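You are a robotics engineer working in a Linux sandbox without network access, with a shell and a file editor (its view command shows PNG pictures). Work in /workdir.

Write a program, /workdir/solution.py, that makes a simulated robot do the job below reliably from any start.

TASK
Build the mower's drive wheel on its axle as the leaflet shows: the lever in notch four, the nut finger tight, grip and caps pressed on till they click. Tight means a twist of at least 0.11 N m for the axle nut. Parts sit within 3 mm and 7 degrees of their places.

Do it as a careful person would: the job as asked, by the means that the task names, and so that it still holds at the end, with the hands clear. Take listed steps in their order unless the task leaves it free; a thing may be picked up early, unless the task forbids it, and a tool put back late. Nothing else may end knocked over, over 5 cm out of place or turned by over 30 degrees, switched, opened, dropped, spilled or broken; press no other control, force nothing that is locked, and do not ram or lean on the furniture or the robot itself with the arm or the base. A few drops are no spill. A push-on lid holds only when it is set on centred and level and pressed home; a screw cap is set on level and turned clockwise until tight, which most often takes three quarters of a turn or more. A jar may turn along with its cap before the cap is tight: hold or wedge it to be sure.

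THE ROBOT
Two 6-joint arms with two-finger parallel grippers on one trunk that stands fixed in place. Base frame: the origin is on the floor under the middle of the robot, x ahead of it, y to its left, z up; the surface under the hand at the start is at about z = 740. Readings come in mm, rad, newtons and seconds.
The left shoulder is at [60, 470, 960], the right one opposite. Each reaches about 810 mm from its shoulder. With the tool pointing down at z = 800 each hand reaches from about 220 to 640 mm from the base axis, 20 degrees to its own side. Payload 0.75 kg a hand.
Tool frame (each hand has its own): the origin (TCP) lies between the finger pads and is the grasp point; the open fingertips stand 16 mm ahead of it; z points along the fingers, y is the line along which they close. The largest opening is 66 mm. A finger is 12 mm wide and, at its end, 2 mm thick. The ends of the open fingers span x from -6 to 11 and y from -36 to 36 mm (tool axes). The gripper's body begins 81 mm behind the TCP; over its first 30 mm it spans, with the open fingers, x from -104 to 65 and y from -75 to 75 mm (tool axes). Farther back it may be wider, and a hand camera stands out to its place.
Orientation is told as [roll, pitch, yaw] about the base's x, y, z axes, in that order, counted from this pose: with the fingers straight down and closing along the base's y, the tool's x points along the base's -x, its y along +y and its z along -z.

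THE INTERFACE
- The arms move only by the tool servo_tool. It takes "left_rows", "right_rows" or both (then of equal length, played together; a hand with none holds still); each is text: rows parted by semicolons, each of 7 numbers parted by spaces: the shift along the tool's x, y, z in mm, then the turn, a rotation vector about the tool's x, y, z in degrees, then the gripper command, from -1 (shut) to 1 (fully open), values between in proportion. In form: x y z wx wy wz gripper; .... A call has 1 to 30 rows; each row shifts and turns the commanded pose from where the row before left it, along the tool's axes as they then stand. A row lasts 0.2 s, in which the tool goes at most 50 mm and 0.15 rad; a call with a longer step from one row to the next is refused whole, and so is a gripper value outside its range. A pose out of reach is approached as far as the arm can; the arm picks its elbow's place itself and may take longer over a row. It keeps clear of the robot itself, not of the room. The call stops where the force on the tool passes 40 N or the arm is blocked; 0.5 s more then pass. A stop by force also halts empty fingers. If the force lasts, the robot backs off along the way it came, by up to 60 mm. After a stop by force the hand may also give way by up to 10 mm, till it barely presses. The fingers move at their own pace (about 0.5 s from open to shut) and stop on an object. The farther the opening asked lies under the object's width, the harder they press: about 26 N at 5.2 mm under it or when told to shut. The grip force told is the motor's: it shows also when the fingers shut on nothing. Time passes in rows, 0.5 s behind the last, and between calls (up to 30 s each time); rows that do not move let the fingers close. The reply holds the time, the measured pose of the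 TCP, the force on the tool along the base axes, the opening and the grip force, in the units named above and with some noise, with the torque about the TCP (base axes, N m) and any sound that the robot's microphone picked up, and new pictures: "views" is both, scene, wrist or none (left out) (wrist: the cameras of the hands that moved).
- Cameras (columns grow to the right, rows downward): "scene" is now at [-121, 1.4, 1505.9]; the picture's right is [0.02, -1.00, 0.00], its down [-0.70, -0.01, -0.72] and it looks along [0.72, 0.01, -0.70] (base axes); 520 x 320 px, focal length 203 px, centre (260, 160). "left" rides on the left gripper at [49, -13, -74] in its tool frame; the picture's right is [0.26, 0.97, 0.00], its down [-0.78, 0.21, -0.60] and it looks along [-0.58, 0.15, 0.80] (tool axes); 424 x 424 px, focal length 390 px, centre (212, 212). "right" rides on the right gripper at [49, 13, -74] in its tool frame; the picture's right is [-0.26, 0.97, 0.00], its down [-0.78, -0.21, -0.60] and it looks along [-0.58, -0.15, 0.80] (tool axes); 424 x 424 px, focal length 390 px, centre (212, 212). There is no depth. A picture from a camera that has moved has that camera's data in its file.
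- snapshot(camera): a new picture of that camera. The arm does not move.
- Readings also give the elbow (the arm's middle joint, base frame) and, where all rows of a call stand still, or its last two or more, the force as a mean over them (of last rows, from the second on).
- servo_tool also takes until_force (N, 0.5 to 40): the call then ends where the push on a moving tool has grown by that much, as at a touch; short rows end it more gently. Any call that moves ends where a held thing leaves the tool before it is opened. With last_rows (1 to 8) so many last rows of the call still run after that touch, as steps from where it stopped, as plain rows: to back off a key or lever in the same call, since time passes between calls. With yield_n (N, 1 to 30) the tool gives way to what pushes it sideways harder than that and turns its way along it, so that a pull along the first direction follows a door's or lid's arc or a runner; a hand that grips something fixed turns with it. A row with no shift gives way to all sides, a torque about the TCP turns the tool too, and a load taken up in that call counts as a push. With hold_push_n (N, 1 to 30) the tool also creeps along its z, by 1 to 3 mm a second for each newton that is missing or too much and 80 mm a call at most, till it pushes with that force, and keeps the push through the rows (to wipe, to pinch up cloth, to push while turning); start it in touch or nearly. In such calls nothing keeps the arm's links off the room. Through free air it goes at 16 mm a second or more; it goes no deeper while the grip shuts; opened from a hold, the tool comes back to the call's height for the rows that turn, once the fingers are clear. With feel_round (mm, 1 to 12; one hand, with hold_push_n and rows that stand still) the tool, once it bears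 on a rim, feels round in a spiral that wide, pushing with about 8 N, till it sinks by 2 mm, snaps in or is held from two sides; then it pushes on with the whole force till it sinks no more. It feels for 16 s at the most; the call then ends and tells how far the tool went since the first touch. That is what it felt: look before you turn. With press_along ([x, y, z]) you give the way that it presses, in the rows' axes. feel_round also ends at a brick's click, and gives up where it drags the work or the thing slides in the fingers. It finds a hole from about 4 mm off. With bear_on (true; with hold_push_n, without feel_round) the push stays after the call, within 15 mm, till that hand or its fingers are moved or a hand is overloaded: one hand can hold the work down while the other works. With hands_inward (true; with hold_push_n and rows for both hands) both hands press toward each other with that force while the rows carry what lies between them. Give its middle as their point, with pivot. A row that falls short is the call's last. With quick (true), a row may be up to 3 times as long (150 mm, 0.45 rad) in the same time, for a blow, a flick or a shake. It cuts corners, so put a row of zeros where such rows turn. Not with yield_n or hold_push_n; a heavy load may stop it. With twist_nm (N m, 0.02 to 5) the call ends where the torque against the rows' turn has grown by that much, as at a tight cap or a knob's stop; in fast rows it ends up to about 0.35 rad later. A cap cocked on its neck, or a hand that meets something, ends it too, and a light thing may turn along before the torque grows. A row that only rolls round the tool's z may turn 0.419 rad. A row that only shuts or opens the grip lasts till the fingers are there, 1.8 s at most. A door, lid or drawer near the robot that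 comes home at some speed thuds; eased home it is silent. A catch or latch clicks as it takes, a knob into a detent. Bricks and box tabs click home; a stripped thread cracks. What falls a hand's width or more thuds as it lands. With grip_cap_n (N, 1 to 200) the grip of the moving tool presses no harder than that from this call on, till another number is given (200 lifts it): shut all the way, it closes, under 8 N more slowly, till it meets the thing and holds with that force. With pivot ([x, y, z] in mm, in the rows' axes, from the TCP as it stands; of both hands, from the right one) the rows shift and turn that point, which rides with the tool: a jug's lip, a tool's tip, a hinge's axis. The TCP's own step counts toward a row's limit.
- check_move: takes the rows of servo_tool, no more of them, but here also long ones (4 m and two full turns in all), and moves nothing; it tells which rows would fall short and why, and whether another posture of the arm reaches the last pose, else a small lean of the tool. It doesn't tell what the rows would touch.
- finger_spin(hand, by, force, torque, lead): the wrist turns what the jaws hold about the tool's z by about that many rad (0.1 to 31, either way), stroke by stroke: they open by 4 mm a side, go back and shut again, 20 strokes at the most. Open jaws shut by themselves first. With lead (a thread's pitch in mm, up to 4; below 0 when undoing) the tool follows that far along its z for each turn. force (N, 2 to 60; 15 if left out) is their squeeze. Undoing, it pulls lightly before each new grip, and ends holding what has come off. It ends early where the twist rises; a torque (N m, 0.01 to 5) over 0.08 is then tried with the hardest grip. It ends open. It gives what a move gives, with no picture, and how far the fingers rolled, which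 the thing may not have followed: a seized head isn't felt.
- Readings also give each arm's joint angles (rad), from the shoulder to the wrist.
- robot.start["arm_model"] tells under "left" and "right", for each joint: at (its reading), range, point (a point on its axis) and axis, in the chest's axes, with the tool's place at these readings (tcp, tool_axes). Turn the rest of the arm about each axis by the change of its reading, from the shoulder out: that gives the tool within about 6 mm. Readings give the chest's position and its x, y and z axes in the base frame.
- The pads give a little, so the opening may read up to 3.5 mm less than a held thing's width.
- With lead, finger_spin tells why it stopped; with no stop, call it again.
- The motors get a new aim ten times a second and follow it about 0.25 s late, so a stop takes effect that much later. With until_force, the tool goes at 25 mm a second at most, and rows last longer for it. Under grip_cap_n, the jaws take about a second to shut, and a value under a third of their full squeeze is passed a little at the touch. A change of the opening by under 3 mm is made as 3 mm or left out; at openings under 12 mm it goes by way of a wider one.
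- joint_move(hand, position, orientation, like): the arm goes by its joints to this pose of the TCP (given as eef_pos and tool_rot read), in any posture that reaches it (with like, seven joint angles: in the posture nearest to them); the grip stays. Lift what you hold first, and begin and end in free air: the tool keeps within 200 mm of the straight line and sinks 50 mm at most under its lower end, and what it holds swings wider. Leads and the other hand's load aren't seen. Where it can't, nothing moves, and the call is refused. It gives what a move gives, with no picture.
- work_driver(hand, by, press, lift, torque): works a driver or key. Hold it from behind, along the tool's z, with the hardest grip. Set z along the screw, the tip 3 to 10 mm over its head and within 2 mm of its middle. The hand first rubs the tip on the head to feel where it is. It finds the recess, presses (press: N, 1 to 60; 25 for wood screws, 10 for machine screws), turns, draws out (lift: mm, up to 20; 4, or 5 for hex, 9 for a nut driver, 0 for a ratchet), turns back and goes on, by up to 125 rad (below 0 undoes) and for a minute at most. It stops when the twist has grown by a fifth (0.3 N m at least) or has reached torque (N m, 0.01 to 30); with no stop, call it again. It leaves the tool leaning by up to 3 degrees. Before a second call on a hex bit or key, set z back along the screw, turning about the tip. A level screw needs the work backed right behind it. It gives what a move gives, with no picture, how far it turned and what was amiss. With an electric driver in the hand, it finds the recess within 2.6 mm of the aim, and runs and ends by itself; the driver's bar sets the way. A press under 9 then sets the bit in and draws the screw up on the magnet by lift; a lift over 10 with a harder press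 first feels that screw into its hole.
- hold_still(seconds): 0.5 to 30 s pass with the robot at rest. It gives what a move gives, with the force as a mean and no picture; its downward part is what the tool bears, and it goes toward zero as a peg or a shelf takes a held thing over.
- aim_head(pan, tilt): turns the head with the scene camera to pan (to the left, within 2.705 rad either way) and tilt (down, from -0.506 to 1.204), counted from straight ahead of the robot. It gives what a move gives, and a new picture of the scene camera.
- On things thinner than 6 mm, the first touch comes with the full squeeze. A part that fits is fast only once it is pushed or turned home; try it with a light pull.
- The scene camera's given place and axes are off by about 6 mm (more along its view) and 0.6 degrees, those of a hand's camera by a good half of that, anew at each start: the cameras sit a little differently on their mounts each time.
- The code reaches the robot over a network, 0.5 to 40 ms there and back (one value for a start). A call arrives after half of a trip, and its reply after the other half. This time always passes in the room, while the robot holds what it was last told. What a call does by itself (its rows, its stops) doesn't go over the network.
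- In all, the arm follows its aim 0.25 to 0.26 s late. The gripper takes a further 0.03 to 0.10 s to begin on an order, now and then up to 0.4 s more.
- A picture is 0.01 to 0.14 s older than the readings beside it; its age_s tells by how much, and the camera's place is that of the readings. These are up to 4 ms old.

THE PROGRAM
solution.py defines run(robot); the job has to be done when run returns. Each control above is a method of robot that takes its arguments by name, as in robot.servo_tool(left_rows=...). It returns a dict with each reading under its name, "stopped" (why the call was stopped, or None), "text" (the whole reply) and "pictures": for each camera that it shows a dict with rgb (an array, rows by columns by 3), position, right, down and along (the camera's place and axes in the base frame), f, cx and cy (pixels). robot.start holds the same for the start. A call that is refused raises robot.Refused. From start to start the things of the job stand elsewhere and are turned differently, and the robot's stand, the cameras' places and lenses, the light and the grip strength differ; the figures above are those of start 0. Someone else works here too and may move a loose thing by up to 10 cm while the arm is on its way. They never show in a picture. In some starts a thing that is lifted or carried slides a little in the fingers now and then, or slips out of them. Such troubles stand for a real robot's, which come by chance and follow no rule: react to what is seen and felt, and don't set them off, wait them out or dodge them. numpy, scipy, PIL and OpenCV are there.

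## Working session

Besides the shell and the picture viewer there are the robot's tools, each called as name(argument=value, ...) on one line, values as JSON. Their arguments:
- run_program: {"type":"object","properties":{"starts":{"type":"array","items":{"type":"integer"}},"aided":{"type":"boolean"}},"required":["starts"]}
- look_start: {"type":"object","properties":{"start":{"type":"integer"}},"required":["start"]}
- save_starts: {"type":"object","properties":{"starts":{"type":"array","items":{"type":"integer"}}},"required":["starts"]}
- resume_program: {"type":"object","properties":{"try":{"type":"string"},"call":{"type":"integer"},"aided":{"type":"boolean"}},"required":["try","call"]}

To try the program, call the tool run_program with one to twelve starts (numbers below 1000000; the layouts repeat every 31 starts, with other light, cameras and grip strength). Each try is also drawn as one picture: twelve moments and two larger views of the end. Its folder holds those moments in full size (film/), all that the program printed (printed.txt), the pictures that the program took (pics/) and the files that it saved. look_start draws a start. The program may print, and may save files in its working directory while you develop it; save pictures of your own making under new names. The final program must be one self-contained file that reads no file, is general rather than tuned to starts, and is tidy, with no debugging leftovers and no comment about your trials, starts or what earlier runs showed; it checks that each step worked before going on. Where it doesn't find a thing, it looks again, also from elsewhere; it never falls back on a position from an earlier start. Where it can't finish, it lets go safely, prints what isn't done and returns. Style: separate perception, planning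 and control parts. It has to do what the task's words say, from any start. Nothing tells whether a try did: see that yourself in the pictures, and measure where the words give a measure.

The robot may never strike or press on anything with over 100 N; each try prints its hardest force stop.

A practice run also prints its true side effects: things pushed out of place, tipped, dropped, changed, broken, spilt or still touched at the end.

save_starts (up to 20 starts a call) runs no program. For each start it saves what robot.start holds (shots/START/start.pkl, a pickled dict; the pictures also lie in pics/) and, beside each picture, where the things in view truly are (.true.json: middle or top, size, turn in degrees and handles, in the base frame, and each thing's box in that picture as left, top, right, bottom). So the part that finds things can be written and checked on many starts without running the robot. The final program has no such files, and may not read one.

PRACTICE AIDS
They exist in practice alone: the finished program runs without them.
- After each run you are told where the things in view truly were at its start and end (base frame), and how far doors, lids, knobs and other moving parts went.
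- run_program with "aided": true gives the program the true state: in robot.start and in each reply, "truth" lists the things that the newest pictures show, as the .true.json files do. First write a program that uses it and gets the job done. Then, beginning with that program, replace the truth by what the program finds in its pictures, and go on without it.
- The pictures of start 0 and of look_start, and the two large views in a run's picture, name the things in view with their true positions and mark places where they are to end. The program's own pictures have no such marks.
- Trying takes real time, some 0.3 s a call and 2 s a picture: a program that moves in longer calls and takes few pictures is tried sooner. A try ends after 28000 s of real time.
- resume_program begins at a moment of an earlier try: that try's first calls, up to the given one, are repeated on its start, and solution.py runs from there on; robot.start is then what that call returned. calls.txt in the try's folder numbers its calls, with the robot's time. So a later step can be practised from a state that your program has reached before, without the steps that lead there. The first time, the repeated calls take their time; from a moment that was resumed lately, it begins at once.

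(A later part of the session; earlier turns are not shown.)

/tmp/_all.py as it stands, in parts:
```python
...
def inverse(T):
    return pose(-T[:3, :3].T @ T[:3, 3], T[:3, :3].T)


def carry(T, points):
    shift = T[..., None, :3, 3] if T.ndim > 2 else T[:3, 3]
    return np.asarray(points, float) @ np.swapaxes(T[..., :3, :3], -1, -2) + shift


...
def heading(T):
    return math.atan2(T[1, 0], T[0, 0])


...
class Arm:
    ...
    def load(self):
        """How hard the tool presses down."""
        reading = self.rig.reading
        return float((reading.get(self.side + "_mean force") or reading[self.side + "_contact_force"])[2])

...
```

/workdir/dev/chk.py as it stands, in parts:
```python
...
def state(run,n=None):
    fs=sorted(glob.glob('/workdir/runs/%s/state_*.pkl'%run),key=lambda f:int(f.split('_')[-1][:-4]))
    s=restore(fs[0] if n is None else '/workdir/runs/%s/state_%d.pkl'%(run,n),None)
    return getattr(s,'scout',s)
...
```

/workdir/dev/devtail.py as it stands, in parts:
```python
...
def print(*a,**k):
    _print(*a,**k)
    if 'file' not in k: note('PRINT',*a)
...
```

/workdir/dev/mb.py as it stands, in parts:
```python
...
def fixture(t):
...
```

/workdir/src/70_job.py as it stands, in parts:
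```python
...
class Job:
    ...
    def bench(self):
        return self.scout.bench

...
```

```bash
cd /workdir && cat dev/lg.py dev/chk.py && python3 dev/lg.py 029_start2 560 588 | cut -c1-260
```

```text
import pickle,sys,numpy as np
np.set_printoptions(precision=1,suppress=True,linewidth=220)
L=pickle.load(open('/workdir/runs/%s/log.pkl'%sys.argv[1],'rb'));a,b=int(sys.argv[2]),int(sys.argv[3]);off=int(sys.argv[4]) if len(sys.argv)>4 else 0
for i in range(a,b+1):
    if i-off>=len(L): break
    if 'clock' not in L[i-off][2]: continue
    n,kw,r=L[i-off];s='left' if ('left_rows' in kw or kw.get('hand')=='left') else 'right';rows=kw.get(s+'_rows','').split(';')
    print(i,s[0],len(rows),'g',rows[-1].split()[-1] if rows[-1] else n,'t',r['clock'],np.array(r[s+'_eef_pos']),'F',np.array(r[s+'_contact_force']),'T',r[s+'_wrist_torque'],'w',r[s+'_gripper_width'],r[s+'_grasp_force'],r[s+'_joint angles'])
import sys;sys.path.insert(0,'/workdir/dev')
from lib import *
load();os.chdir('/tmp');exec(open('/workdir/dev/devtail.py').read())
def state(run,n=None):
    fs=sorted(glob.glob('/workdir/runs/%s/state_*.pkl'%run),key=lambda f:int(f.split('_')[-1][:-4]))
    s=restore(fs[0] if n is None else '/workdir/runs/%s/state_%d.pkl'%(run,n),None)
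    return getattr(s,'scout',s)
def views(run,s,a,b):
    L=pickle.load(open('/workdir/runs/%s/log.pkl'%run,'rb'))
    for f in sorted(glob.glob('/workdir/runs/%s/pics/*.png'%run),key=lambda f:int(os.path.basename(f).split('_')[0])):
        k=int(os.path.basename(f).split('_')[0]);side=f.split('_')[-1][:-4]
        if side=='scene' or k<a-5 or k>b+60: continue
        p=pic(f);arm=s.rig.arms[side]
        c=[(norm(carry(read_pose(L[n][2],side),(49,-13 if side=='left' else 13,-74))-p['position'])+.01*abs(n-k),n) for n in range(max(0,k-70),min(len(L),k+5)) if side+'_eef_pos' in L[n][2]]
        d,n=min(c)
        if d<12 and a<=n<=b: r=L[n][2];yield n,side,HandView(p,arm.gauge,arm.linkage.joints(read_pose(r,side)),r[side+'_gripper_width'])
560 r 7 g -1.0000 t 1054.7 [451.1 -28.2 815.9] F [ 0.  -0.4  9.9] T [0.0, 0.06, -0.02] w 0.0 26.0 [0.88, 1.049, 0.0, 0.668, -0.103, 1.408, -2.187]
561 r 7 g -1.0000 t 1056.7 [451.4 -28.5 814.9] F [ 2.7  4.6 19.1] T [-0.09, 0.08, -0.02] w 0.0 25.2 [0.88, 1.044, 0.0, 0.679, -0.103, 1.4, -2.189]
562 r 3 g -1.0000 t 1057.8 [451.3 -28.1 814.7] F [-1.  -1.7  1.8] T [0.07, -0.1, 0.02] w 0.0 25.2 [0.88, 1.047, 0.0, 0.674, -0.101, 1.403, -2.19]
563 r 3 g -1.0000 t 1058.9 [451.2 -28.2 815. ] F [-1.4 -1.4 -2. ] T [0.03, -0.11, 0.01] w 0.0 25.6 [0.88, 1.047, 0.0, 0.672, -0.101, 1.405, -2.19]
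564 r 2 g -1.0000 t 1059.8 [450.6 -28.7 817.6] F [ 2.1  1.8 -2.5] T [0.09, -0.09, -0.03] w 0.0 26.4 [0.88, 1.045, 0.0, 0.667, -0.101, 1.417, -2.19]
565 r 5 g -1.0000 t 1061.4 [450.1 -29.3 823.8] F [ 0.4 -0.1 -1.6] T [0.09, -0.12, 0.01] w 0.0 26.2 [0.88, 1.037, 0.0, 0.665, -0.101, 1.429, -2.19]
566 r 1 g joint_move t 1062.2 [449.9 -29.4 824.4] F [-0.6 -0.9 -2. ] T [0.07, -0.1, 0.01] w 0.0 25.6 [0.88, 1.037, 0.0, 0.661, -0.101, 1.435, -2.19]
567 r 17 g -1.0000 t 1066.1 [455.9 -58.5 842.5] F [1.8 1.5 4.1] T [-0.13, 0.04, -0.01] w 0.0 25.6 [0.759, 0.887, 0.0, 0.895, 0.134, 1.326, -1.117]
568 r 1 g joint_move t 1066.9 [456.  -58.4 842.2] F [-0.6  0.3  5.2] T [-0.04, 0.01, -0.02] w 0.0 25.6 [0.759, 0.887, 0.0, 0.895, 0.136, 1.325, -1.119]
569 r 3 g 1.0000 t 1067.7 [475.3 -52.7 845.9] F [-0.7  0.1 -1. ] T [0.09, -0.08, -0.01] w 28.8 0.1 [0.742, 0.894, 0.0, 0.874, 0.141, 1.26, -1.133]
570 r 1 g joint_move t 1068.4 [474.9 -52.9 845.9] F [ 0.1  0.7 -0.7] T [-0.03, 0.02, 0.01] w 28.8 0.1 [0.742, 0.894, 0.0, 0.874, 0.141, 1.262, -1.136]
571 r 1 g joint_move t 1069.2 [475.  -52.9 846. ] F [ 0.3  0.  -0.7] T [-0.01, 0.01, 0.04] w 28.8 0.0 [0.742, 0.894, 0.0, 0.874, 0.141, 1.262, -1.136]
572 r 5 g 1.0000 t 1070.8 [455.8 -60.2 841.4] F [0.1 0.4 1.8] T [-0.12, 0.08, 0.04] w 65.8 0.0 [0.756, 0.89, 0.0, 0.894, 0.136, 1.333, -1.119]
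573 r 1 g joint_move t 1071.8 [456.  -60.  840.1] F [1.5 1.6 0.9] T [-0.12, 0.07, 0.06] w 65.8 0.0 [0.756, 0.892, 0.0, 0.895, 0.136, 1.33, -1.119]
574 r 19 g -1.0000 t 1073.9 [445.9 -61.8 840.8] F [1.9 1.  5.8] T [-0.17, -0.05, -0.02] w 7.6 33.1 [0.799, 0.96, 0.0, 0.757, 0.042, 1.501, -1.489]
575 r 1 g joint_move t 1074.7 [445.9 -61.7 840.9] F [-6.3 -4.6 -8.4] T [0.29, -0.21, -0.01] w 7.6 33.0 [0.799, 0.965, 0.0, 0.747, 0.042, 1.51, -1.489]
576 r 3 g -1.0000 t 1075.8 [445.9 -61.7 840.9] F [-4.8 -5.4 -8.3] T [0.28, -0.17, 0.01] w 7.6 32.6 [0.799, 0.965, 0.0, 0.745, 0.042, 1.511, -1.489]
577 r 2 g -0.2424 t 1076.9 [445.8 -61.6 844.2] F [-4.8 -5.3 -1. ] T [0.06, -0.07, 0.0] w 24.6 0.0 [0.799, 0.967, 0.0, 0.731, 0.042, 1.525, -1.489]
578 r 6 g -0.2424 t 1078.6 [445.6 -61.4 860.7] F [-0.7 -0.6 -1.7] T [0.11, -0.09, 0.0] w 24.6 0.0 [0.799, 0.97, 0.0, 0.67, 0.042, 1.595, -1.487]
579 r 1 g joint_move t 1079.5 [445.7 -61.3 861.2] F [ 0.5  1.  -2. ] T [0.02, -0.04, -0.02] w 24.6 0.0 [0.799, 0.97, 0.0, 0.67, 0.042, 1.595, -1.487]
580 r 7 g 1.0000 t 1081.4 [456.7 -59.1 841. ] F [ 6.4  7.5 -2.1] T [-0.11, 0.09, 0.07] w 66.1 0.1 [0.759, 0.895, 0.0, 0.883, 0.129, 1.337, -1.115]
581 r 1 g joint_move t 1082.4 [456.1 -59.9 841.3] F [ 6.2  6.5 -1. ] T [-0.1, 0.06, 0.01] w 66.1 0.1 [0.759, 0.89, 0.0, 0.892, 0.129, 1.333, -1.115]
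582 r 18 g -1.0000 t 1084.4 [446.9 -57.2 846.6] F [2.  2.2 0.3] T [0.07, -0.09, -0.02] w 0.0 25.7 [0.806, 0.948, 0.0, 0.757, 0.031, 1.485, -1.517]
583 r 1 g joint_move t 1085.1 [446.4 -58.1 845.7] F [-1.  -0.7 -0.9] T [0.01, -0.02, -0.03] w 0.0 25.5 [0.806, 0.949, 0.0, 0.759, 0.031, 1.487, -1.515]
584 r 3 g -1.0000 t 1086.3 [446.5 -58.1 845.8] F [3.2 3.4 0.3] T [-0.07, 0.09, 0.04] w 0.0 25.3 [0.806, 0.948, 0.0, 0.761, 0.031, 1.487, -1.515]
585 r 2 g -0.2424 t 1087.4 [446.6 -57.9 845.7] F [ 3.6  3.7 -0.6] T [-0.04, 0.09, -0.02] w 24.9 0.2 [0.806, 0.948, 0.0, 0.761, 0.031, 1.484, -1.515]
586 r 5 g -0.2424 t 1088.9 [445.7 -57.9 861. ] F [-0.8  0.2 -1.8] T [0.07, -0.08, -0.02] w 24.9 0.1 [0.806, 0.939, 0.0, 0.728, 0.033, 1.532, -1.515]
587 r 1 g joint_move t 1089.7 [445.9 -57.8 861.5] F [ 0.1  0.2 -2.1] T [0.07, -0.11, 0.02] w 24.9 0.2 [0.806, 0.939, 0.0, 0.726, 0.033, 1.534, -1.515]
588 r 7 g 1.0000 t 1091.6 [456.6 -60.4 842.3] F [ 5.   5.  -1.4] T [-0.11, 0.05, 0.03] w 65.8 0.1 [0.757, 0.883, 0.0, 0.901, 0.129, 1.325, -1.119]
```

```bash
cd /workdir && python3 - <<'E'
import pickle
L=pickle.load(open('runs/029_start2/log.pkl','rb'))
for i in (567,569,572,574,582):
    n,kw,r=L[i]
    print(i,n,kw)
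    print(r['text'][:600])
    print()
E
grep -n "stopped" runs/029_start2/printed.txt | head; ./st 029_start2 "pinion cap" | cut -c1-200 | tail -50
```

```text
567 servo_tool {'right_rows': '-0.1492 0.9894 -5.7575 -0.2179 -0.1518 0.0447 -1.0000;1.1462 0.7661 -13.2294 -0.0151 0.0116 0.0637 -1.0000;1.1243 0.7629 -13.2262 -0.0116 0.0058 0.0716 -1.0000;0.5514 0.3792 -6.6116 -0.0041 0.0002 0.0391 -1.0000;0.5193 2.5590 3.9977 0.2601 -0.8150 3.7837 -1.0000;1.3329 2.6909 0.7449 0.6936 -1.0756 6.9292 -1.0000;1.5809 2.6033 0.6054 0.5846 -1.1369 6.9723 -1.0000;1.8164 2.4811 0.4659 0.4716 -1.1901 7.0153 -1.0000;2.0519 2.3318 0.3263 0.3540 -1.2298 7.0580 -1.0000;2.2893 2.1542 0.1873 0.2332 -1.2542 7.1001 -1.0000;2.5144 1.9448 0.0492 0.1117 -1.2660 7.1417 -1.0000;2.7223 1.7041 -0.0879 -0.0093 -1.2653 7.1828 -1.0000;2.9084 1.4334 -0.2236 -0.1284 -1.2526 7.2234 -1.0000;3.0679 1.1348 -0.3580 -0.2443 -1.2283 7.2634 -1.0000;1.5958 0.3970 -0.2368 -0.1642 -0.6011 3.6466 -1.0000;8.6430 3.5013 45.8834 -2.1602 1.1015 -0.0027 -1.0000;0.0000 0.0000 0.0000 -0.0000 -0.0000 0.0000 -1.0000'}
clock: 1066.1
left_eef_pos: [254.3, 458.4, 974.8]
left_tool_rot: [-0.08, 0.007, 0.042]
left_contact_force: [1.1, 0.7, -0.5]
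left_wrist_torque: [0.02, -0.01, -0.01]
left_gripper_width: 24.9
left_grasp_force: 0.1
left_joint angles: [-0.024, -0.511, 0.0, 2.342, 0.084, 1.318, -0.003]
left_elbow: [-35.1, 468.0, 1251.1]
right_eef_pos: [455.9, -58.5, 842.5]
right_tool_rot: [0.029, -0.133, 1.843]
right_contact_force: [1.8, 1.5, 4.1]
right_wrist_torque: [-0.13, 0.04, -0.01]
right_gripper_width: 0.0
right_grasp_force: 25.6
right_joint angles: [0.759, 0.887, 0.0, 0.895, 0.134, 1.326, -1.117]
right_elbow:

569 servo_tool {'right_rows': '1.2292 -0.2284 0.7532 0.0516 0.3274 0.1751 1.0000;0.0000 0.0000 0.0000 0.0000 0.0000 0.0000 1.0000;0.0000 0.0000 0.0000 0.0000 0.0000 0.0000 1.0000', 'views': 'wrist'}
clock: 1067.7
left_eef_pos: [254.3, 458.4, 974.8]
left_tool_rot: [-0.08, 0.007, 0.042]
left_contact_force: [0.6, 0.6, 0.1]
left_wrist_torque: [0.0, 0.01, 0.02]
left_gripper_width: 24.9
left_grasp_force: 0.1
left_joint angles: [-0.024, -0.511, 0.0, 2.342, 0.084, 1.318, -0.003]
left_elbow: [-35.1, 468.0, 1251.1]
right_eef_pos: [475.3, -52.7, 845.9]
right_tool_rot: [-0.042, -0.173, 1.843]
right_contact_force: [-0.7, 0.1, -1.0]
right_wrist_torque: [0.09, -0.08, -0.01]
right_gripper_width: 28.8
right_grasp_force: 0.1
right_joint angles: [0.742, 0.894, 0.0, 0.874, 0.141, 1.26, -1.133]
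right_elbow: [

572 servo_tool {'right_rows': '-5.9332 -3.5998 -30.0234 1.1696 -0.3857 -0.1832 1.0000;2.1448 23.7816 2.0613 -4.8134 2.7513 0.1701 1.0000;6.9013 2.6049 46.3338 -1.9667 0.7011 0.0517 1.0000;0.0000 0.0000 0.0000 0.0000 -0.0000 -0.0000 1.0000;0.0000 0.0000 0.0000 0.0000 0.0000 0.0000 1.0000', 'views': 'wrist'}
clock: 1070.8
left_eef_pos: [254.3, 458.4, 974.8]
left_tool_rot: [-0.08, 0.007, 0.042]
left_contact_force: [0.5, 0.0, 0.4]
left_mean force: [0.15, 0.25, 0.0]
left_wrist_torque: [0.03, 0.0, -0.03]
left_gripper_width: 24.9
left_grasp_force: 0.0
left_joint angles: [-0.024, -0.511, 0.0, 2.342, 0.084, 1.318, -0.003]
left_elbow: [-35.1, 468.0, 1251.1]
right_eef_pos: [455.8, -60.2, 841.4]
right_tool_rot: [0.038, -0.129, 1.841]
right_contact_force: [0.1, 0.4, 1.8]
right_mean force: [1.09, 1.15, 1.4]
right_wrist_torque: [-0.12, 0.08, 0.04]
right_gripper_width: 65.8
right_grasp_force: 0.0
right_joint an

574 servo_tool {'right_rows': '-4.3833 -1.4532 -24.9450 1.1661 -0.5777 -0.1095 -1.0000;-4.6312 -1.9687 -24.8647 1.1661 -0.5777 -0.1095 -1.0000;4.2303 2.4891 24.2192 -1.9772 1.6766 -3.4836 -1.0000;-3.1590 -1.0357 0.4862 0.3092 1.2565 -7.2450 -1.0000;-3.0125 -1.3374 0.3490 0.1902 1.2865 -7.2044 -1.0000;-2.8388 -1.6127 0.2101 0.0676 1.3046 -7.1634 -1.0000;-2.6423 -1.8593 0.0695 -0.0574 1.3103 -7.1218 -1.0000;-2.4277 -2.0756 -0.0726 -0.1833 1.3032 -7.0796 -1.0000;-2.1998 -2.2610 -0.2158 -0.3088 1.2831 -7.0370 -1.0000;-1.9543 -2.4131 -0.3603 -0.4332 1.2525 -6.9941 -1.0000;-1.6986 -2.5305 -0.5061 -0.5555 1.2105 -6.9507 -1.0000;-1.4585 -2.6223 -0.6526 -0.6716 1.1516 -6.9065 -1.0000;-0.5981 -1.3540 -0.3886 -0.3772 0.5494 -3.4367 -1.0000;-1.3296 0.2975 8.6748 -0.1816 -0.1367 0.1067 -1.0000;-0.9593 -0.4107 9.6662 -0.0048 -0.0145 -0.0592 -1.0000;-0.9314 -0.4393 9.4891 0.0111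 -0.0077 -0.0526 -1.0000;-0.4678 -0.2223 4.7442 0.0062 -0.0049 -0.0756 -1.0000;0.0000 0.0000 0.0000 0.0000 0.0000 -0.0000 -1.0000;0.0000 0.0000 0.0000 0.0000 0.0000 0.0000 -1.0000', 'views': 'wrist'}
clock: 1073.9
left_eef_pos: [254.3, 458.5, 974.8]
left_tool_rot: [-0.08, 0.007, 0.042]
left_contact_force: [0.0, 0.0, -0.1]
left_wrist_torque: [-0.01, 0.0, -0.04]
left_gripper_width: 24.9
left_grasp_force: 0.0
left_joint angles: [-0.024, -0.511, 0.0, 2.342, 0.084, 1.318, -0.003]
left_elbow: [-35.1, 468.0, 1251.1]
right_eef_pos: [445.9, -61.8, 840.8]
right_tool_rot: [0.081, -0.035, 2.281]
right_contact_force: [1.9, 1.0, 5.8]
right_wrist_torque: [-0.17, -0.05, -0.02]
right_gripper_width: 7.6
right_grasp_force: 33.1
right_joint angles: [0.799, 0.96, 0.0, 0.757, 0.042, 1.501, -1.489]
right_elbow: 

582 servo_tool {'right_rows': '-3.1592 -1.2226 -26.2888 0.4172 0.1855 0.0008 -1.0000;0.8668 5.3494 27.3105 -2.2777 1.7792 -3.9378 -1.0000;-3.1795 -1.0490 0.4581 0.2963 1.2200 -7.2505 -1.0000;-3.0278 -1.3501 0.3276 0.1801 1.2493 -7.2108 -1.0000;-2.8496 -1.6241 0.1954 0.0603 1.2668 -7.1706 -1.0000;-2.6494 -1.8689 0.0616 -0.0617 1.2720 -7.1298 -1.0000;-2.4319 -2.0831 -0.0736 -0.1847 1.2648 -7.0886 -1.0000;-2.2018 -2.2661 -0.2099 -0.3073 1.2447 -7.0469 -1.0000;-1.9532 -2.4155 -0.3475 -0.4288 1.2147 -7.0050 -1.0000;-1.6991 -2.5313 -0.4862 -0.5480 1.1726 -6.9625 -1.0000;-1.4588 -2.6212 -0.6257 -0.6611 1.1144 -6.9194 -1.0000;-0.5985 -1.3530 -0.3723 -0.3708 0.5312 -3.4435 -1.0000;-1.4102 0.4037 8.6924 -0.2014 -0.1520 0.1270 -1.0000;-0.9889 -0.3779 9.7071 -0.0045 -0.0153 -0.0590 -1.0000;-0.9582 -0.4096 9.5273 0.0116 -0.0084 -0.0524 -1.0000;-0.4804 -0.2083 4.7630 0.0064 -0.0053 -0.0756 -1.0000;0.0000 0.0000 0.0000 -0.0000 0.0000 0.0000 -1.0000;0.0000 0.0000 0.0000 0.0000 0.0000 0.0000 -1.0000',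 'views': 'wrist'}
clock: 1084.4
left_eef_pos: [254.3, 458.5, 974.8]
left_tool_rot: [-0.08, 0.007, 0.042]
left_contact_force: [0.5, 0.4, -0.1]
left_wrist_torque: [0.01, 0.01, 0.0]
left_gripper_width: 24.9
left_grasp_force: 0.0
left_joint angles: [-0.024, -0.511, 0.0, 2.342, 0.084, 1.318, -0.003]
left_elbow: [-35.1, 468.0, 1251.1]
right_eef_pos: [446.9, -57.2, 846.6]
right_tool_rot: [0.052, -0.03, 2.318]
right_contact_force: [2.0, 2.2, 0.3]
right_wrist_torque: [0.07, -0.09, -0.02]
right_gripper_width: 0.0
right_grasp_force: 25.7
right_joint angles: [0.806, 0.948, 0.0, 0.757, 0.031, 1.485, -1.517]
right_elbow: [25

2:the right arm was stopped on its way: stopped in row 2 (right hand): the force on the tool passed its limit at 50 N (the readings are from after the stop); the commanded pose is now the measured one
3:the right arm was stopped on its way: stopped in row 8 (right hand): the force on the tool passed its limit at 40 N (the readings are from after the stop); the commanded pose is now the measured one
4:the right arm was stopped on its way: stopped in row 7 (right hand): the force on the tool passed its limit at 40 N (the readings are from after the stop); the commanded pose is now the measured one
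 529 CHECKPOINT pinion cap
 529 pinion cap right cost 0.4 lean 15.0 via None
 530 aim [0 0.4 0.2]
 535 lower [1.6 -0.1 -0.5] 2.5
 536 shut pinion cap 16.0 off [0.2 0 -0.6 -0.1 -0.4 -0.4]
 538 held 0.8 150 16.0 [0.4 0 -0.5 0 0 -0.]
 539 aim [0.3 0.1 0.4]
 541 held 0.68 149 16.0 [-0.2 0 0.4 -0.1 0.1 -0.]
 545 dipped 57 54.4 [0.2 0.5 3.2 -0.2 0.2 -0.1] [-4.3 -5.2 2.8] 16.0 1028.4  => 56.0 t0
 547 down 53.9 [-0.3 0.6 2.7 0.3 -0.1 0.2] [6.1 6.1 0.] 16.0 1030.0  => 55.0 t2
 552 aim [0.3 0.3 0.6]
 559 tamp [-0.6 0.6 -1.7] 9.1 0.0 right lean 5
 560 press 6 [-0.6 0.4 60.5] [0. -0.1 -0.] [0. -0.4 9.9] 10.08 1
 561 SOUND heard: snap
 561 press 12 [-0.2 0.2 59.5] [0.1 -0.2 0.1] [2.7 4.6 19.1] 18.74 2
 561 tamped 51.1 51.6
 566 aim [-0.2 -0.1 0.6]
 568 aim [0.1 0.1 -0.3]
 569 STOP the force on the tool passed its limit at 50 N (the readings are from after the stop)
 570 aim [-0.4 -0.2 -0.]
 570 PRINT the right arm was stopped on its way: stopped in row 2 (right hand): the force on the tool passed its limit at 50 N (the readings are from 
 571 aim [0.1 0 0.1]
 572 built pinion cap 0.7 0.7 96 [0 -0.1 0.2 -0.6 -0.5 0.]
 572 TRUTH [450.0, -23.0, 796.0] yaw 113.0 tilt 0 z 52.0
 573 aim [0.2 0.2 -1.3]
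 574 STOP the force on the tool passed its limit at 40 N (the readings are from after the stop)
 575 aim [0 0.1 0.1]
 575 PRINT the right arm was stopped on its way: stopped in row 8 (right hand): the force on the tool passed its limit at 40 N (the readings are from 
 579 aim [0.1 0.1 0.5]
 580 built pinion cap 0.69 0.69 96 [0 0 0.1 -1. -0.4 0.]
 580 TRUTH [450.0, -23.0, 796.0] yaw 113.0 tilt 0 z 52.0
 581 aim [-0.6 -0.8 0.3]
 582 STOP the force on the tool passed its limit at 40 N (the readings are from after the stop)
 583 aim [-0.5 -0.9 -0.9]
 583 PRINT the right arm was stopped on its way: stopped in row 7 (right hand): the force on the tool passed its limit at 40 N (the readings are from 
 587 aim [0.2 0.1 0.5]
 588 built pinion cap 0.69 0.69 95 [0 0 0.1 -1. -0.4 -0.]
 588 TRUTH [450.0, -23.0, 796.0] yaw 113.0 tilt 0 z 52.0
 589 aim [-0.2 -0.2 -0.6]
 591 aim [-0.1 0 0.]
 601 lower [-0.9 1.3 -1.8] 0.5
 602 lower [-1.4 0.4 0.3] -2.3
 603 shut pinion cap 16.0 off [1. 0 1.7 -0.2 0.1 -0.2]
 604 held 0.79 138 16.0 [-0.6 0.2 0.7 0.1 -0.5 0.1]
 605 wiggled 50.7 [-0.3 0.1 -0.8 0.2 0.3 0.5] [2.9 -5.6 -0.5] 16.0 1127.5  => 51.0 t1
 607 held 0.77 137 16.0 [0.1 -0.2 0.3 0.2 -0.4 0.2]
 612 aim [0. -0.4 0.7]
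 615 aim [0 0.2 -0.]
 616 built pinion cap 0.84 0.84 105 [0.1 0.1 0 0 0.4 0.]
 616 TRUTH [450.0, -23.0, 796.0] yaw 112.0 tilt 0 z 52.0
```

```bash
cd /workdir && ls shots | tr '\n' ' '; ls shots/13 shots/13/pics 2>/dev/null; python3 - <<'E'
import json,glob
f=glob.glob('/workdir/shots/13/pics/*scene*.true.json')[0]
d=json.load(open(f))
for t in (d if isinstance(d,list) else d.get('things',d)):
    print(str(t)[:230])
E
```

```text
0 1 10 11 12 13 14 15 16 17 18 19 2 20 3 4 5 6 7 8 9 shots/13:
pics
start.pkl

shots/13/pics:
000_left.json
000_left.png
000_left.true.json
000_right.json
000_right.png
000_right.true.json
000_scene.json
000_scene.png
000_scene.true.json
{'name': 'height lever', 'centre': [311.0, -216.0, 753.0], 'size': [157.0, 28.0, 26.0], 'yaw': 129.0, 'tilt': 0, 'foot_top_z': [740.0, 766.0], 'box': [259, 144, 280, 171]}
{'name': 'dust shield', 'centre': [477.0, -395.0, 747.0], 'size': [114.0, 114.0, 15.0], 'yaw': 166.0, 'tilt': 0, 'foot_top_z': [740.0, 755.0], 'box': [281, 114, 304, 131]}
{'name': 'pinion gear', 'centre': [319.0, -493.0, 747.0], 'size': [32.0, 31.0, 14.0], 'yaw': -36.0, 'tilt': 0, 'foot_top_z': [740.0, 754.0], 'box': [321, 137, 329, 144]}
{'name': 'ball bearing', 'centre': [234.0, 66.0, 744.0], 'size': [28.0, 28.0, 9.0], 'yaw': -128.0, 'tilt': 0, 'foot_top_z': [740.0, 749.0], 'box': [206, 187, 213, 194]}
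{'name': 'ball bearing', 'centre': [350.0, 95.0, 744.0], 'size': [28.0, 28.0, 9.0], 'yaw': 79.0, 'tilt': 0, 'foot_top_z': [740.0, 749.0], 'box': [194, 165, 201, 172]}
{'name': 'drive wheel', 'centre': [485.0, 216.0, 763.0], 'size': [187.0, 187.0, 46.0], 'yaw': 96.0, 'tilt': 0, 'foot_top_z': [740.0, 786.0], 'box': [141, 130, 187, 169]}
{'name': 'lever grip', 'centre': [579.0, -545.0, 751.0], 'size': [22.0, 22.0, 28.0], 'yaw': -145.0, 'tilt': 90, 'foot_top_z': [740.0, 762.0]}
{'name': 'pinion cap', 'centre': [689.0, -321.0, 744.0], 'size': [17.0, 17.0, 8.0], 'yaw': 131.0, 'tilt': 0, 'foot_top_z': [740.0, 748.0]}
{'name': 'axle nut', 'centre': [405.0, 77.0, 745.0], 'size': [20.0, 17.0, 10.0], 'yaw': 23.0, 'tilt': 0, 'foot_top_z': [740.0, 750.0]}
{'name': 'hub cap', 'centre': [414.0, 1.0, 758.0], 'size': [46.0, 46.0, 37.0], 'yaw': -45.0, 'tilt': 0, 'foot_top_z': [740.0, 777.0], 'box': [210, 143, 222, 156]}
```

```bash
cd /workdir && ls runs/029_start13 | head -20; ls runs/029_start13/film; head -c 1500 runs/029_start13/printed.txt
```

```text
calls.txt
film
film.png
keep
log.pkl
moves.pkl
notes.txt
pics
printed.txt
pushes.pkl
show
solution.py
state_124.pkl
state_162.pkl
state_234.pkl
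state_273.pkl
state_342.pkl
state_408.pkl
state_452.pkl
state_509.pkl
00_0s.png
01_46s.png
02_85s.png
03_153s.png
04_244s.png
05_379s.png
06_521s.png
07_732s.png
08_904s.png
09_1116s.png
10_1304s.png
11_1568s.png
the pinion cap is not found
the pinion cap is not found
the pinion cap is not found
Stopping: the pinion cap is not found
Not done: pinion cap, drive wheel, ball bearing, steel washer, axle nut, hub cap
```

look_start(start=13)

```text
clock: 0.0
left_eef_pos: [333.1, 119.6, 992.3]
left_tool_rot: [0.008, 0.007, 0.002]
left_contact_force: [0.6, -0.2, 0.0]
left_wrist_torque: [-0.01, 0.0, 0.02]
left_gripper_width: 66.0
left_grasp_force: 0.0
left_joint angles: [0.909, 0.311, 0.0, 1.379, 0.0, 1.463, 0.909]
left_elbow: [151.0, 353.0, 1227.0]
right_eef_pos: [317.2, -157.6, 1043.3]
right_tool_rot: [-0.007, 0.007, 0.002]
right_contact_force: [-0.2, 0.0, -0.4]
right_wrist_torque: [-0.02, -0.01, 0.02]
right_gripper_width: 66.0
right_grasp_force: 0.1
right_joint angles: [0.881, 0.159, 0.0, 1.424, 0.002, 1.569, 0.88]
right_elbow: [128.1, -387.9, 1247.0]
chest position: [0.0, -0.3, 960.0]
chest axes: [[1.0, 0.0, 0.0], [0.0, 1.0, 0.0], [0.0, 0.0, 1.0]]
head pan, tilt: [-0.309, 1.018]
pictures: runs/030_start13/pics/000_scene.png, runs/030_start13/pics/000_right.png, runs/030_start13/pics/000_left.png
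```

```bash
cd /workdir && python3 - <<'E'
import json,glob,collections
names=collections.Counter()
for s in range(21):
    for f in glob.glob('/workdir/shots/%d/pics/*.true.json'%s):
        d=json.load(open(f))
        for t in (d if isinstance(d,list) else d.get('things',d)):
            names[t['name']]+=1
print(names)
import numpy as np
for s in range(21):
    T={}
    for f in glob.glob('/workdir/shots/%d/pics/*.true.json'%s):
        d=json.load(open(f))
        for t in (d if isinstance(d,list) else d.get('things',d)):
            T[(t['name'],tuple(t.get('centre',t.get('top',[0,0,0]))))]=t
    P=np.array([k[1] for k in T])
    print(s,len(T),'x',P[:,0].min(),P[:,0].max(),'y',P[:,1].min(),P[:,1].max(),[ (k[0],k[1]) for k in T if k[1][0]>620])
E
```

```text
Counter({'ball bearing': 117, 'height lever': 63, 'dust shield': 63, 'drive wheel': 63, 'lever grip': 63, 'hub cap': 63, 'pinion gear': 60, 'spacer sleeve': 42, 'bronze bushing': 39, 'axle nut': 33, 'pinion cap': 30, 'bronze washer': 30, 'steel washer': 27, 'leaflet': 12})
0 10 x 226.0 549.0 y -416.0 323.0 []
1 7 x 263.0 644.0 y -341.0 380.0 [('height lever', (644.0, -341.0, 753.0))]
2 11 x 300.0 656.0 y -548.0 401.0 [('pinion gear', (656.0, -416.0, 747.0)), ('hub cap', (645.0, -261.0, 758.0))]
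3 11 x 300.0 806.0 y -586.0 205.0 [('leaflet', (806.0, -153.0, 873.0))]
4 10 x 286.0 594.0 y -412.0 254.0 []
5 12 x 300.0 685.0 y -502.0 360.0 [('height lever', (685.0, -401.0, 753.0))]
6 11 x 234.0 585.0 y -592.0 206.0 []
7 11 x 350.0 663.0 y -521.0 450.0 [('height lever', (663.0, -365.0, 753.0))]
8 11 x 259.0 643.0 y -353.0 143.0 [('lever grip', (643.0, -242.0, 751.0))]
9 11 x 234.0 628.0 y -472.0 329.0 [('bronze bushing', (628.0, -286.0, 748.0))]
10 14 x 350.0 727.0 y -496.0 348.0 [('lever grip', (727.0, -460.0, 751.0)), ('hub cap', (674.0, -280.0, 758.0))]
11 11 x 283.0 600.0 y -450.0 121.0 []
12 10 x 293.0 736.0 y -341.0 359.0 [('height lever', (635.0, -302.0, 753.0)), ('leaflet', (736.0, -33.0, 873.0))]
13 10 x 234.0 689.0 y -545.0 216.0 [('pinion cap', (689.0, -321.0, 744.0))]
14 13 x 305.0 750.0 y -502.0 351.0 [('leaflet', (750.0, -98.0, 873.0))]
15 10 x 259.0 575.0 y -510.0 214.0 []
16 12 x 269.0 594.0 y -370.0 380.0 []
17 12 x 358.0 670.0 y -402.0 306.0 [('height lever', (670.0, -217.0, 753.0)), ('hub cap', (666.0, -44.0, 758.0))]
18 12 x 289.0 758.0 y -555.0 237.0 [('leaflet', (758.0, -48.0, 873.0))]
19 12 x 341.0 627.0 y -368.0 355.0 [('height lever', (627.0, -198.0, 753.0))]
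20 14 x 318.0 691.0 y -637.0 305.0 [('height lever', (624.0, -351.0, 753.0)), ('pinion cap', (691.0, -515.0, 744.0))]
```

View /workdir/runs/030_start13/pics/000_scene.png

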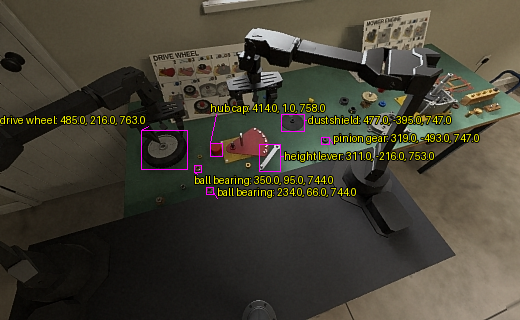

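```bash
cd /workdir && python3 - <<'E'
import json,glob,collections,re
import numpy as np
for s in (3,12,14,18):
    for f in glob.glob('/workdir/shots/%d/pics/*scene.true.json'%s):
        d=json.load(open(f))
        for t in (d if isinstance(d,list) else d.get('things',d)):
            if t['name']=='leaflet': print(s,t)
E
cat dev/lib.py; cat dev/map.py | head -40
```

```text
3 {'name': 'leaflet', 'centre': [806.0, -153.0, 873.0], 'size': [420.0, 193.0, 265.0], 'yaw': -90.0, 'tilt': 0, 'foot_top_z': [740.0, 1005.0], 'box': [162, 59, 258, 131]}
12 {'name': 'leaflet', 'centre': [736.0, -33.0, 873.0], 'size': [420.0, 193.0, 265.0], 'yaw': -92.0, 'tilt': 0, 'foot_top_z': [740.0, 1005.0], 'box': [155, 21, 265, 107]}
14 {'name': 'leaflet', 'centre': [750.0, -98.0, 873.0], 'size': [420.0, 193.0, 265.0], 'yaw': -94.0, 'tilt': 0, 'foot_top_z': [740.0, 1005.0], 'box': [242, 31, 360, 123]}
18 {'name': 'leaflet', 'centre': [758.0, -48.0, 873.0], 'size': [420.0, 193.0, 265.0], 'yaw': -79.0, 'tilt': 0, 'foot_top_z': [740.0, 1005.0], 'box': [197, 0, 305, 92]}
import glob,pickle,json,sys,os,time
def load(upto=99):
    src=''.join(open(f).read() for f in sorted(glob.glob('/workdir/src/*.py')) if int(os.path.basename(f)[:2])<=upto)
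    open('/tmp/_all.py','w').write(src)
    exec(compile(src,'/tmp/_all.py','exec'),sys._getframe(1).f_globals)
import numpy as np,cv2
np.set_printoptions(precision=2,suppress=True,linewidth=200)
def pic(path):
    c=json.load(open(path[:-4]+'.json'));c['rgb']=cv2.imread(path)[...,::-1].copy();return c
def draw(view,sets,k=2,box=None,gam=0.75):
    im=(255*(view.rgb[...,::-1]/255.)**gam).astype('u1')
    x0,y0,x1,y1=[int(v) for v in (box if box is not None else (0,0,im.shape[1],im.shape[0]))]
    pad=400;im=cv2.copyMakeBorder(im,pad,pad,pad,pad,cv2.BORDER_CONSTANT)
    im=cv2.resize(im[y0+pad:y1+pad,x0+pad:x1+pad],None,fx=k,fy=k,interpolation=cv2.INTER_CUBIC)
    cols=[(255,255,0),(255,0,255),(0,255,0),(0,128,255)]
    for i,P in enumerate(sets):
        if len(P)==0: continue
        for u,v in (view.project(P)-[x0,y0])*k:
            if 0<=u<im.shape[1]-1 and 0<=v<im.shape[0]-1:
                im[int(v-.5):int(v-.5)+2,int(u-.5):int(u-.5)+2]=cols[i%4]
    return im
def tile(ims,cols,out='/workdir/v/b.png',scale=1):
    h=max(i.shape[0] for i in ims);w=max(i.shape[1] for i in ims)
    W=np.zeros((h*((len(ims)+cols-1)//cols),w*cols,3),'u1')
    for i,m in enumerate(ims): W[h*(i//cols):h*(i//cols)+m.shape[0],w*(i%cols):w*(i%cols)+m.shape[1]]=m
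    if scale!=1: W=cv2.resize(W,None,fx=scale,fy=scale,interpolation=cv2.INTER_AREA)
    cv2.imwrite(out,W)

def scatter(sets,title='',w=500,h=420):
    im=np.full((h,w,3),255,'u1');P=np.vstack(sets);lo,hi=P.min(0),P.max(0);lo,hi=lo-(hi-lo)*.05,hi+(hi-lo)*.05
    f=lambda p:(int((p[0]-lo[0])/(hi[0]-lo[0])*w),int(h-(p[1]-lo[1])/(hi[1]-lo[1])*h))
    for k in (0,1):
        st=10**np.floor(np.log10((hi[k]-lo[k])/3));st*=5 if (hi[k]-lo[k])/st>20 else 2 if (hi[k]-lo[k])/st>10 else 1
        for v in np.arange(np.ceil(lo[k]/st),hi[k]/st)*st:
            a,b=lo.copy(),hi.copy();a[k]=b[k]=v;cv2.line(im,f(a),f(b),(120,)*3 if abs(v)<1e-9 else (220,)*3,1);x,y=f(a);cv2.putText(im,'%g'%round(v,6),(x+2,y-3),0,.4,(0,0,0),1)
    for S,c in zip(sets,[(200,0,0),(0,0,220),(0,150,0),(0,150,200),(150,0,150)]*3):
        for p in S: cv2.circle(im,f(p),2,c,-1)
    cv2.putText(im,title,(40,18),0,.6,(0,0,0),1);return im
exec(open('/workdir/dev/chk.py').read())
def draw_map(sc,extra=()):
    b=sc.bench;im=np.full((620,1100,3),255,'u1')
    f=lambda p:(int(550-p[1]*.9),int(620-(p[0]-130)*.9))
    for c,t in zip(b.cells,b.is_table): cv2.circle(im,f(c),3,(170,220,170) if t else (200,200,255),-1)
    for o in b.obstacles():
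        if isinstance(o,Round): cv2.circle(im,f(o.at),int(o.radius*.9),(0,0,0),1)
        else: cv2.polylines(im,[np.array([f(p) for p in o.corners])],True,(0,0,0),1)
    for p in b.parts: cv2.putText(im,p.kind.name,f(p.middle),0,.45,(200,0,0),1)
    for y in (470,-470):
        for r in (600,660): cv2.circle(im,f((60,y)),int(r*.9),(0,150,255),1)
    for e in extra: cv2.circle(im,f(e),4,(0,0,255),-1)
    return im
if __name__=='__main__':
    ims=[]
    for a in sys.argv[1:]:
        run,n=a.split(':');sc=state(run,int(n));b=sc.bench
        w=next(p for p in b.parts if p.kind is WHEEL)
        ims.append(draw_map(sc,[T[:3,3] for T in free_places(b,upright(WHEEL),b.obstacles(w),24)]))
    tile(ims,1,scale=.9)
```

```bash
cd /workdir && cat > /tmp/a.py <<'E'
exec(open('/workdir/dev/chk.py').read())
seen={}
for run in sorted(glob.glob('/workdir/runs/0[12]*_start*'),reverse=True):
    s=int(run.split('start')[-1])%31
    if s in seen or not glob.glob(run+'/state_*.pkl') or not os.path.exists(run+'/log.pkl'): continue
    try:
        L=pickle.load(open(run+'/log.pkl','rb'))
        sc=state(os.path.basename(run));F=sc.bench.fixture.pose
    except Exception as e: continue
    T={}
    for n,kw,r in L[:110]:
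        for t in r.get('truth',[]) or []:
            T.setdefault((t['name'],tuple(np.round(np.array(t.get('centre',t.get('top')))/10))),t)
    if not T: continue
    seen[s]=1
    I=inverse(F)
    lf=[t for k,t in T.items() if k[0]=='leaflet']
    P=np.array([carry(I,t['centre']) for k,t in T.items() if k[0]!='leaflet' and 'centre' in t])
    print(s,F[:2,3].round(),round(np.degrees(heading(F))),'leaflet',[(carry(I,t['centre'])[:2].round(),round(t['yaw']-np.degrees(heading(F)))) for t in lf],'xf',P[:,0].min().round(),P[:,0].max().round(),'yf',P[:,1].min().round(),P[:,1].max().round(), [p[:2].round().tolist() for p in P if p[1]>200])
E
python3 /tmp/a.py
```

```text
8 [445. -63.] -90 leaflet [(array([ 26., 361.]), 1)] xf -368.0 701.0 yf -186.0 198.0 []
11 [ 403. -115.] -90 leaflet [(array([ 71., 353.]), 1)] xf -369.0 700.0 yf -155.0 198.0 []
10 [ 501. -109.] -89 leaflet [(array([ 93., 334.]), -7)] xf -458.0 704.0 yf -149.0 222.0 [[354.0, 222.0]]
5 [448. -64.] -90 leaflet [(array([-36., 347.]), -2)] xf -424.0 700.0 yf -186.0 238.0 [[338.0, 236.0], [337.0, 238.0], [336.0, 238.0]]
4 [ 449. -119.] -91 leaflet [(array([ 43., 359.]), 0)] xf -433.0 696.0 yf -161.0 148.0 []
1 [402. -12.] -90 leaflet [(array([-44., 322.]), -2)] xf -391.0 702.0 yf -150.0 241.0 [[330.0, 241.0], [330.0, 239.0], [332.0, 239.0]]
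0 [398. -11.] -90 leaflet [(array([ 17., 354.]), -2)] xf -391.0 702.0 yf -171.0 150.0 []
2 [456. -61.] -90 leaflet [(array([ 14., 342.]), 3)] xf -462.0 703.0 yf -191.0 199.0 []
18 [ 447. -114.] -90 leaflet [(array([-66., 311.]), 11)] xf -369.0 700.0 yf -187.0 127.0 []
16 [453. -65.] -90 leaflet [(array([ -3., 330.]), 1)] xf -445.0 699.0 yf -187.0 146.0 []
15 [451. -65.] -90 leaflet [(array([ 23., 339.]), 0)] xf -370.0 699.0 yf -192.0 160.0 []
13 [ 401. -114.] -90 leaflet [(array([-75., 330.]), -4)] xf -370.0 851.0 yf -166.0 287.0 [[208.0, 287.0]]
14 [449. -69.] -91 leaflet [(array([ 26., 301.]), -3)] xf -109.0 124.0 yf -36.0 122.0 []
20 [ 506. -163.] -90 leaflet [(array([-27., 323.]), -8)] xf -199.0 602.0 yf -179.0 116.0 []
9 [ 400. -117.] -90 leaflet [(array([ 85., 361.]), 0)] xf -446.0 697.0 yf -165.0 230.0 [[168.0, 229.0], [168.0, 229.0], [168.0, 230.0]]
7 [497. -15.] -90 leaflet [(array([-39., 297.]), -2)] xf -465.0 699.0 yf -148.0 167.0 []
6 [ 396. -114.] -90 leaflet [(array([ 95., 364.]), 0)] xf -369.0 700.0 yf -162.0 189.0 []
3 [ 455. -163.] -90 leaflet [(array([ -9., 351.]), 0)] xf -369.0 700.0 yf -183.0 138.0 []
19 [504. -16.] -90 leaflet [(array([-28., 318.]), 1)] xf -370.0 699.0 yf -175.0 124.0 []
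17 [552.  32.] -91 leaflet [(array([ 54., 331.]), 1)] xf -371.0 697.0 yf -196.0 128.0 []
12 [399. -12.] -90 leaflet [(array([ 24., 337.]), -2)] xf -370.0 702.0 yf -146.0 234.0 [[292.0, 234.0], [292.0, 232.0], [292.0, 232.0]]
```

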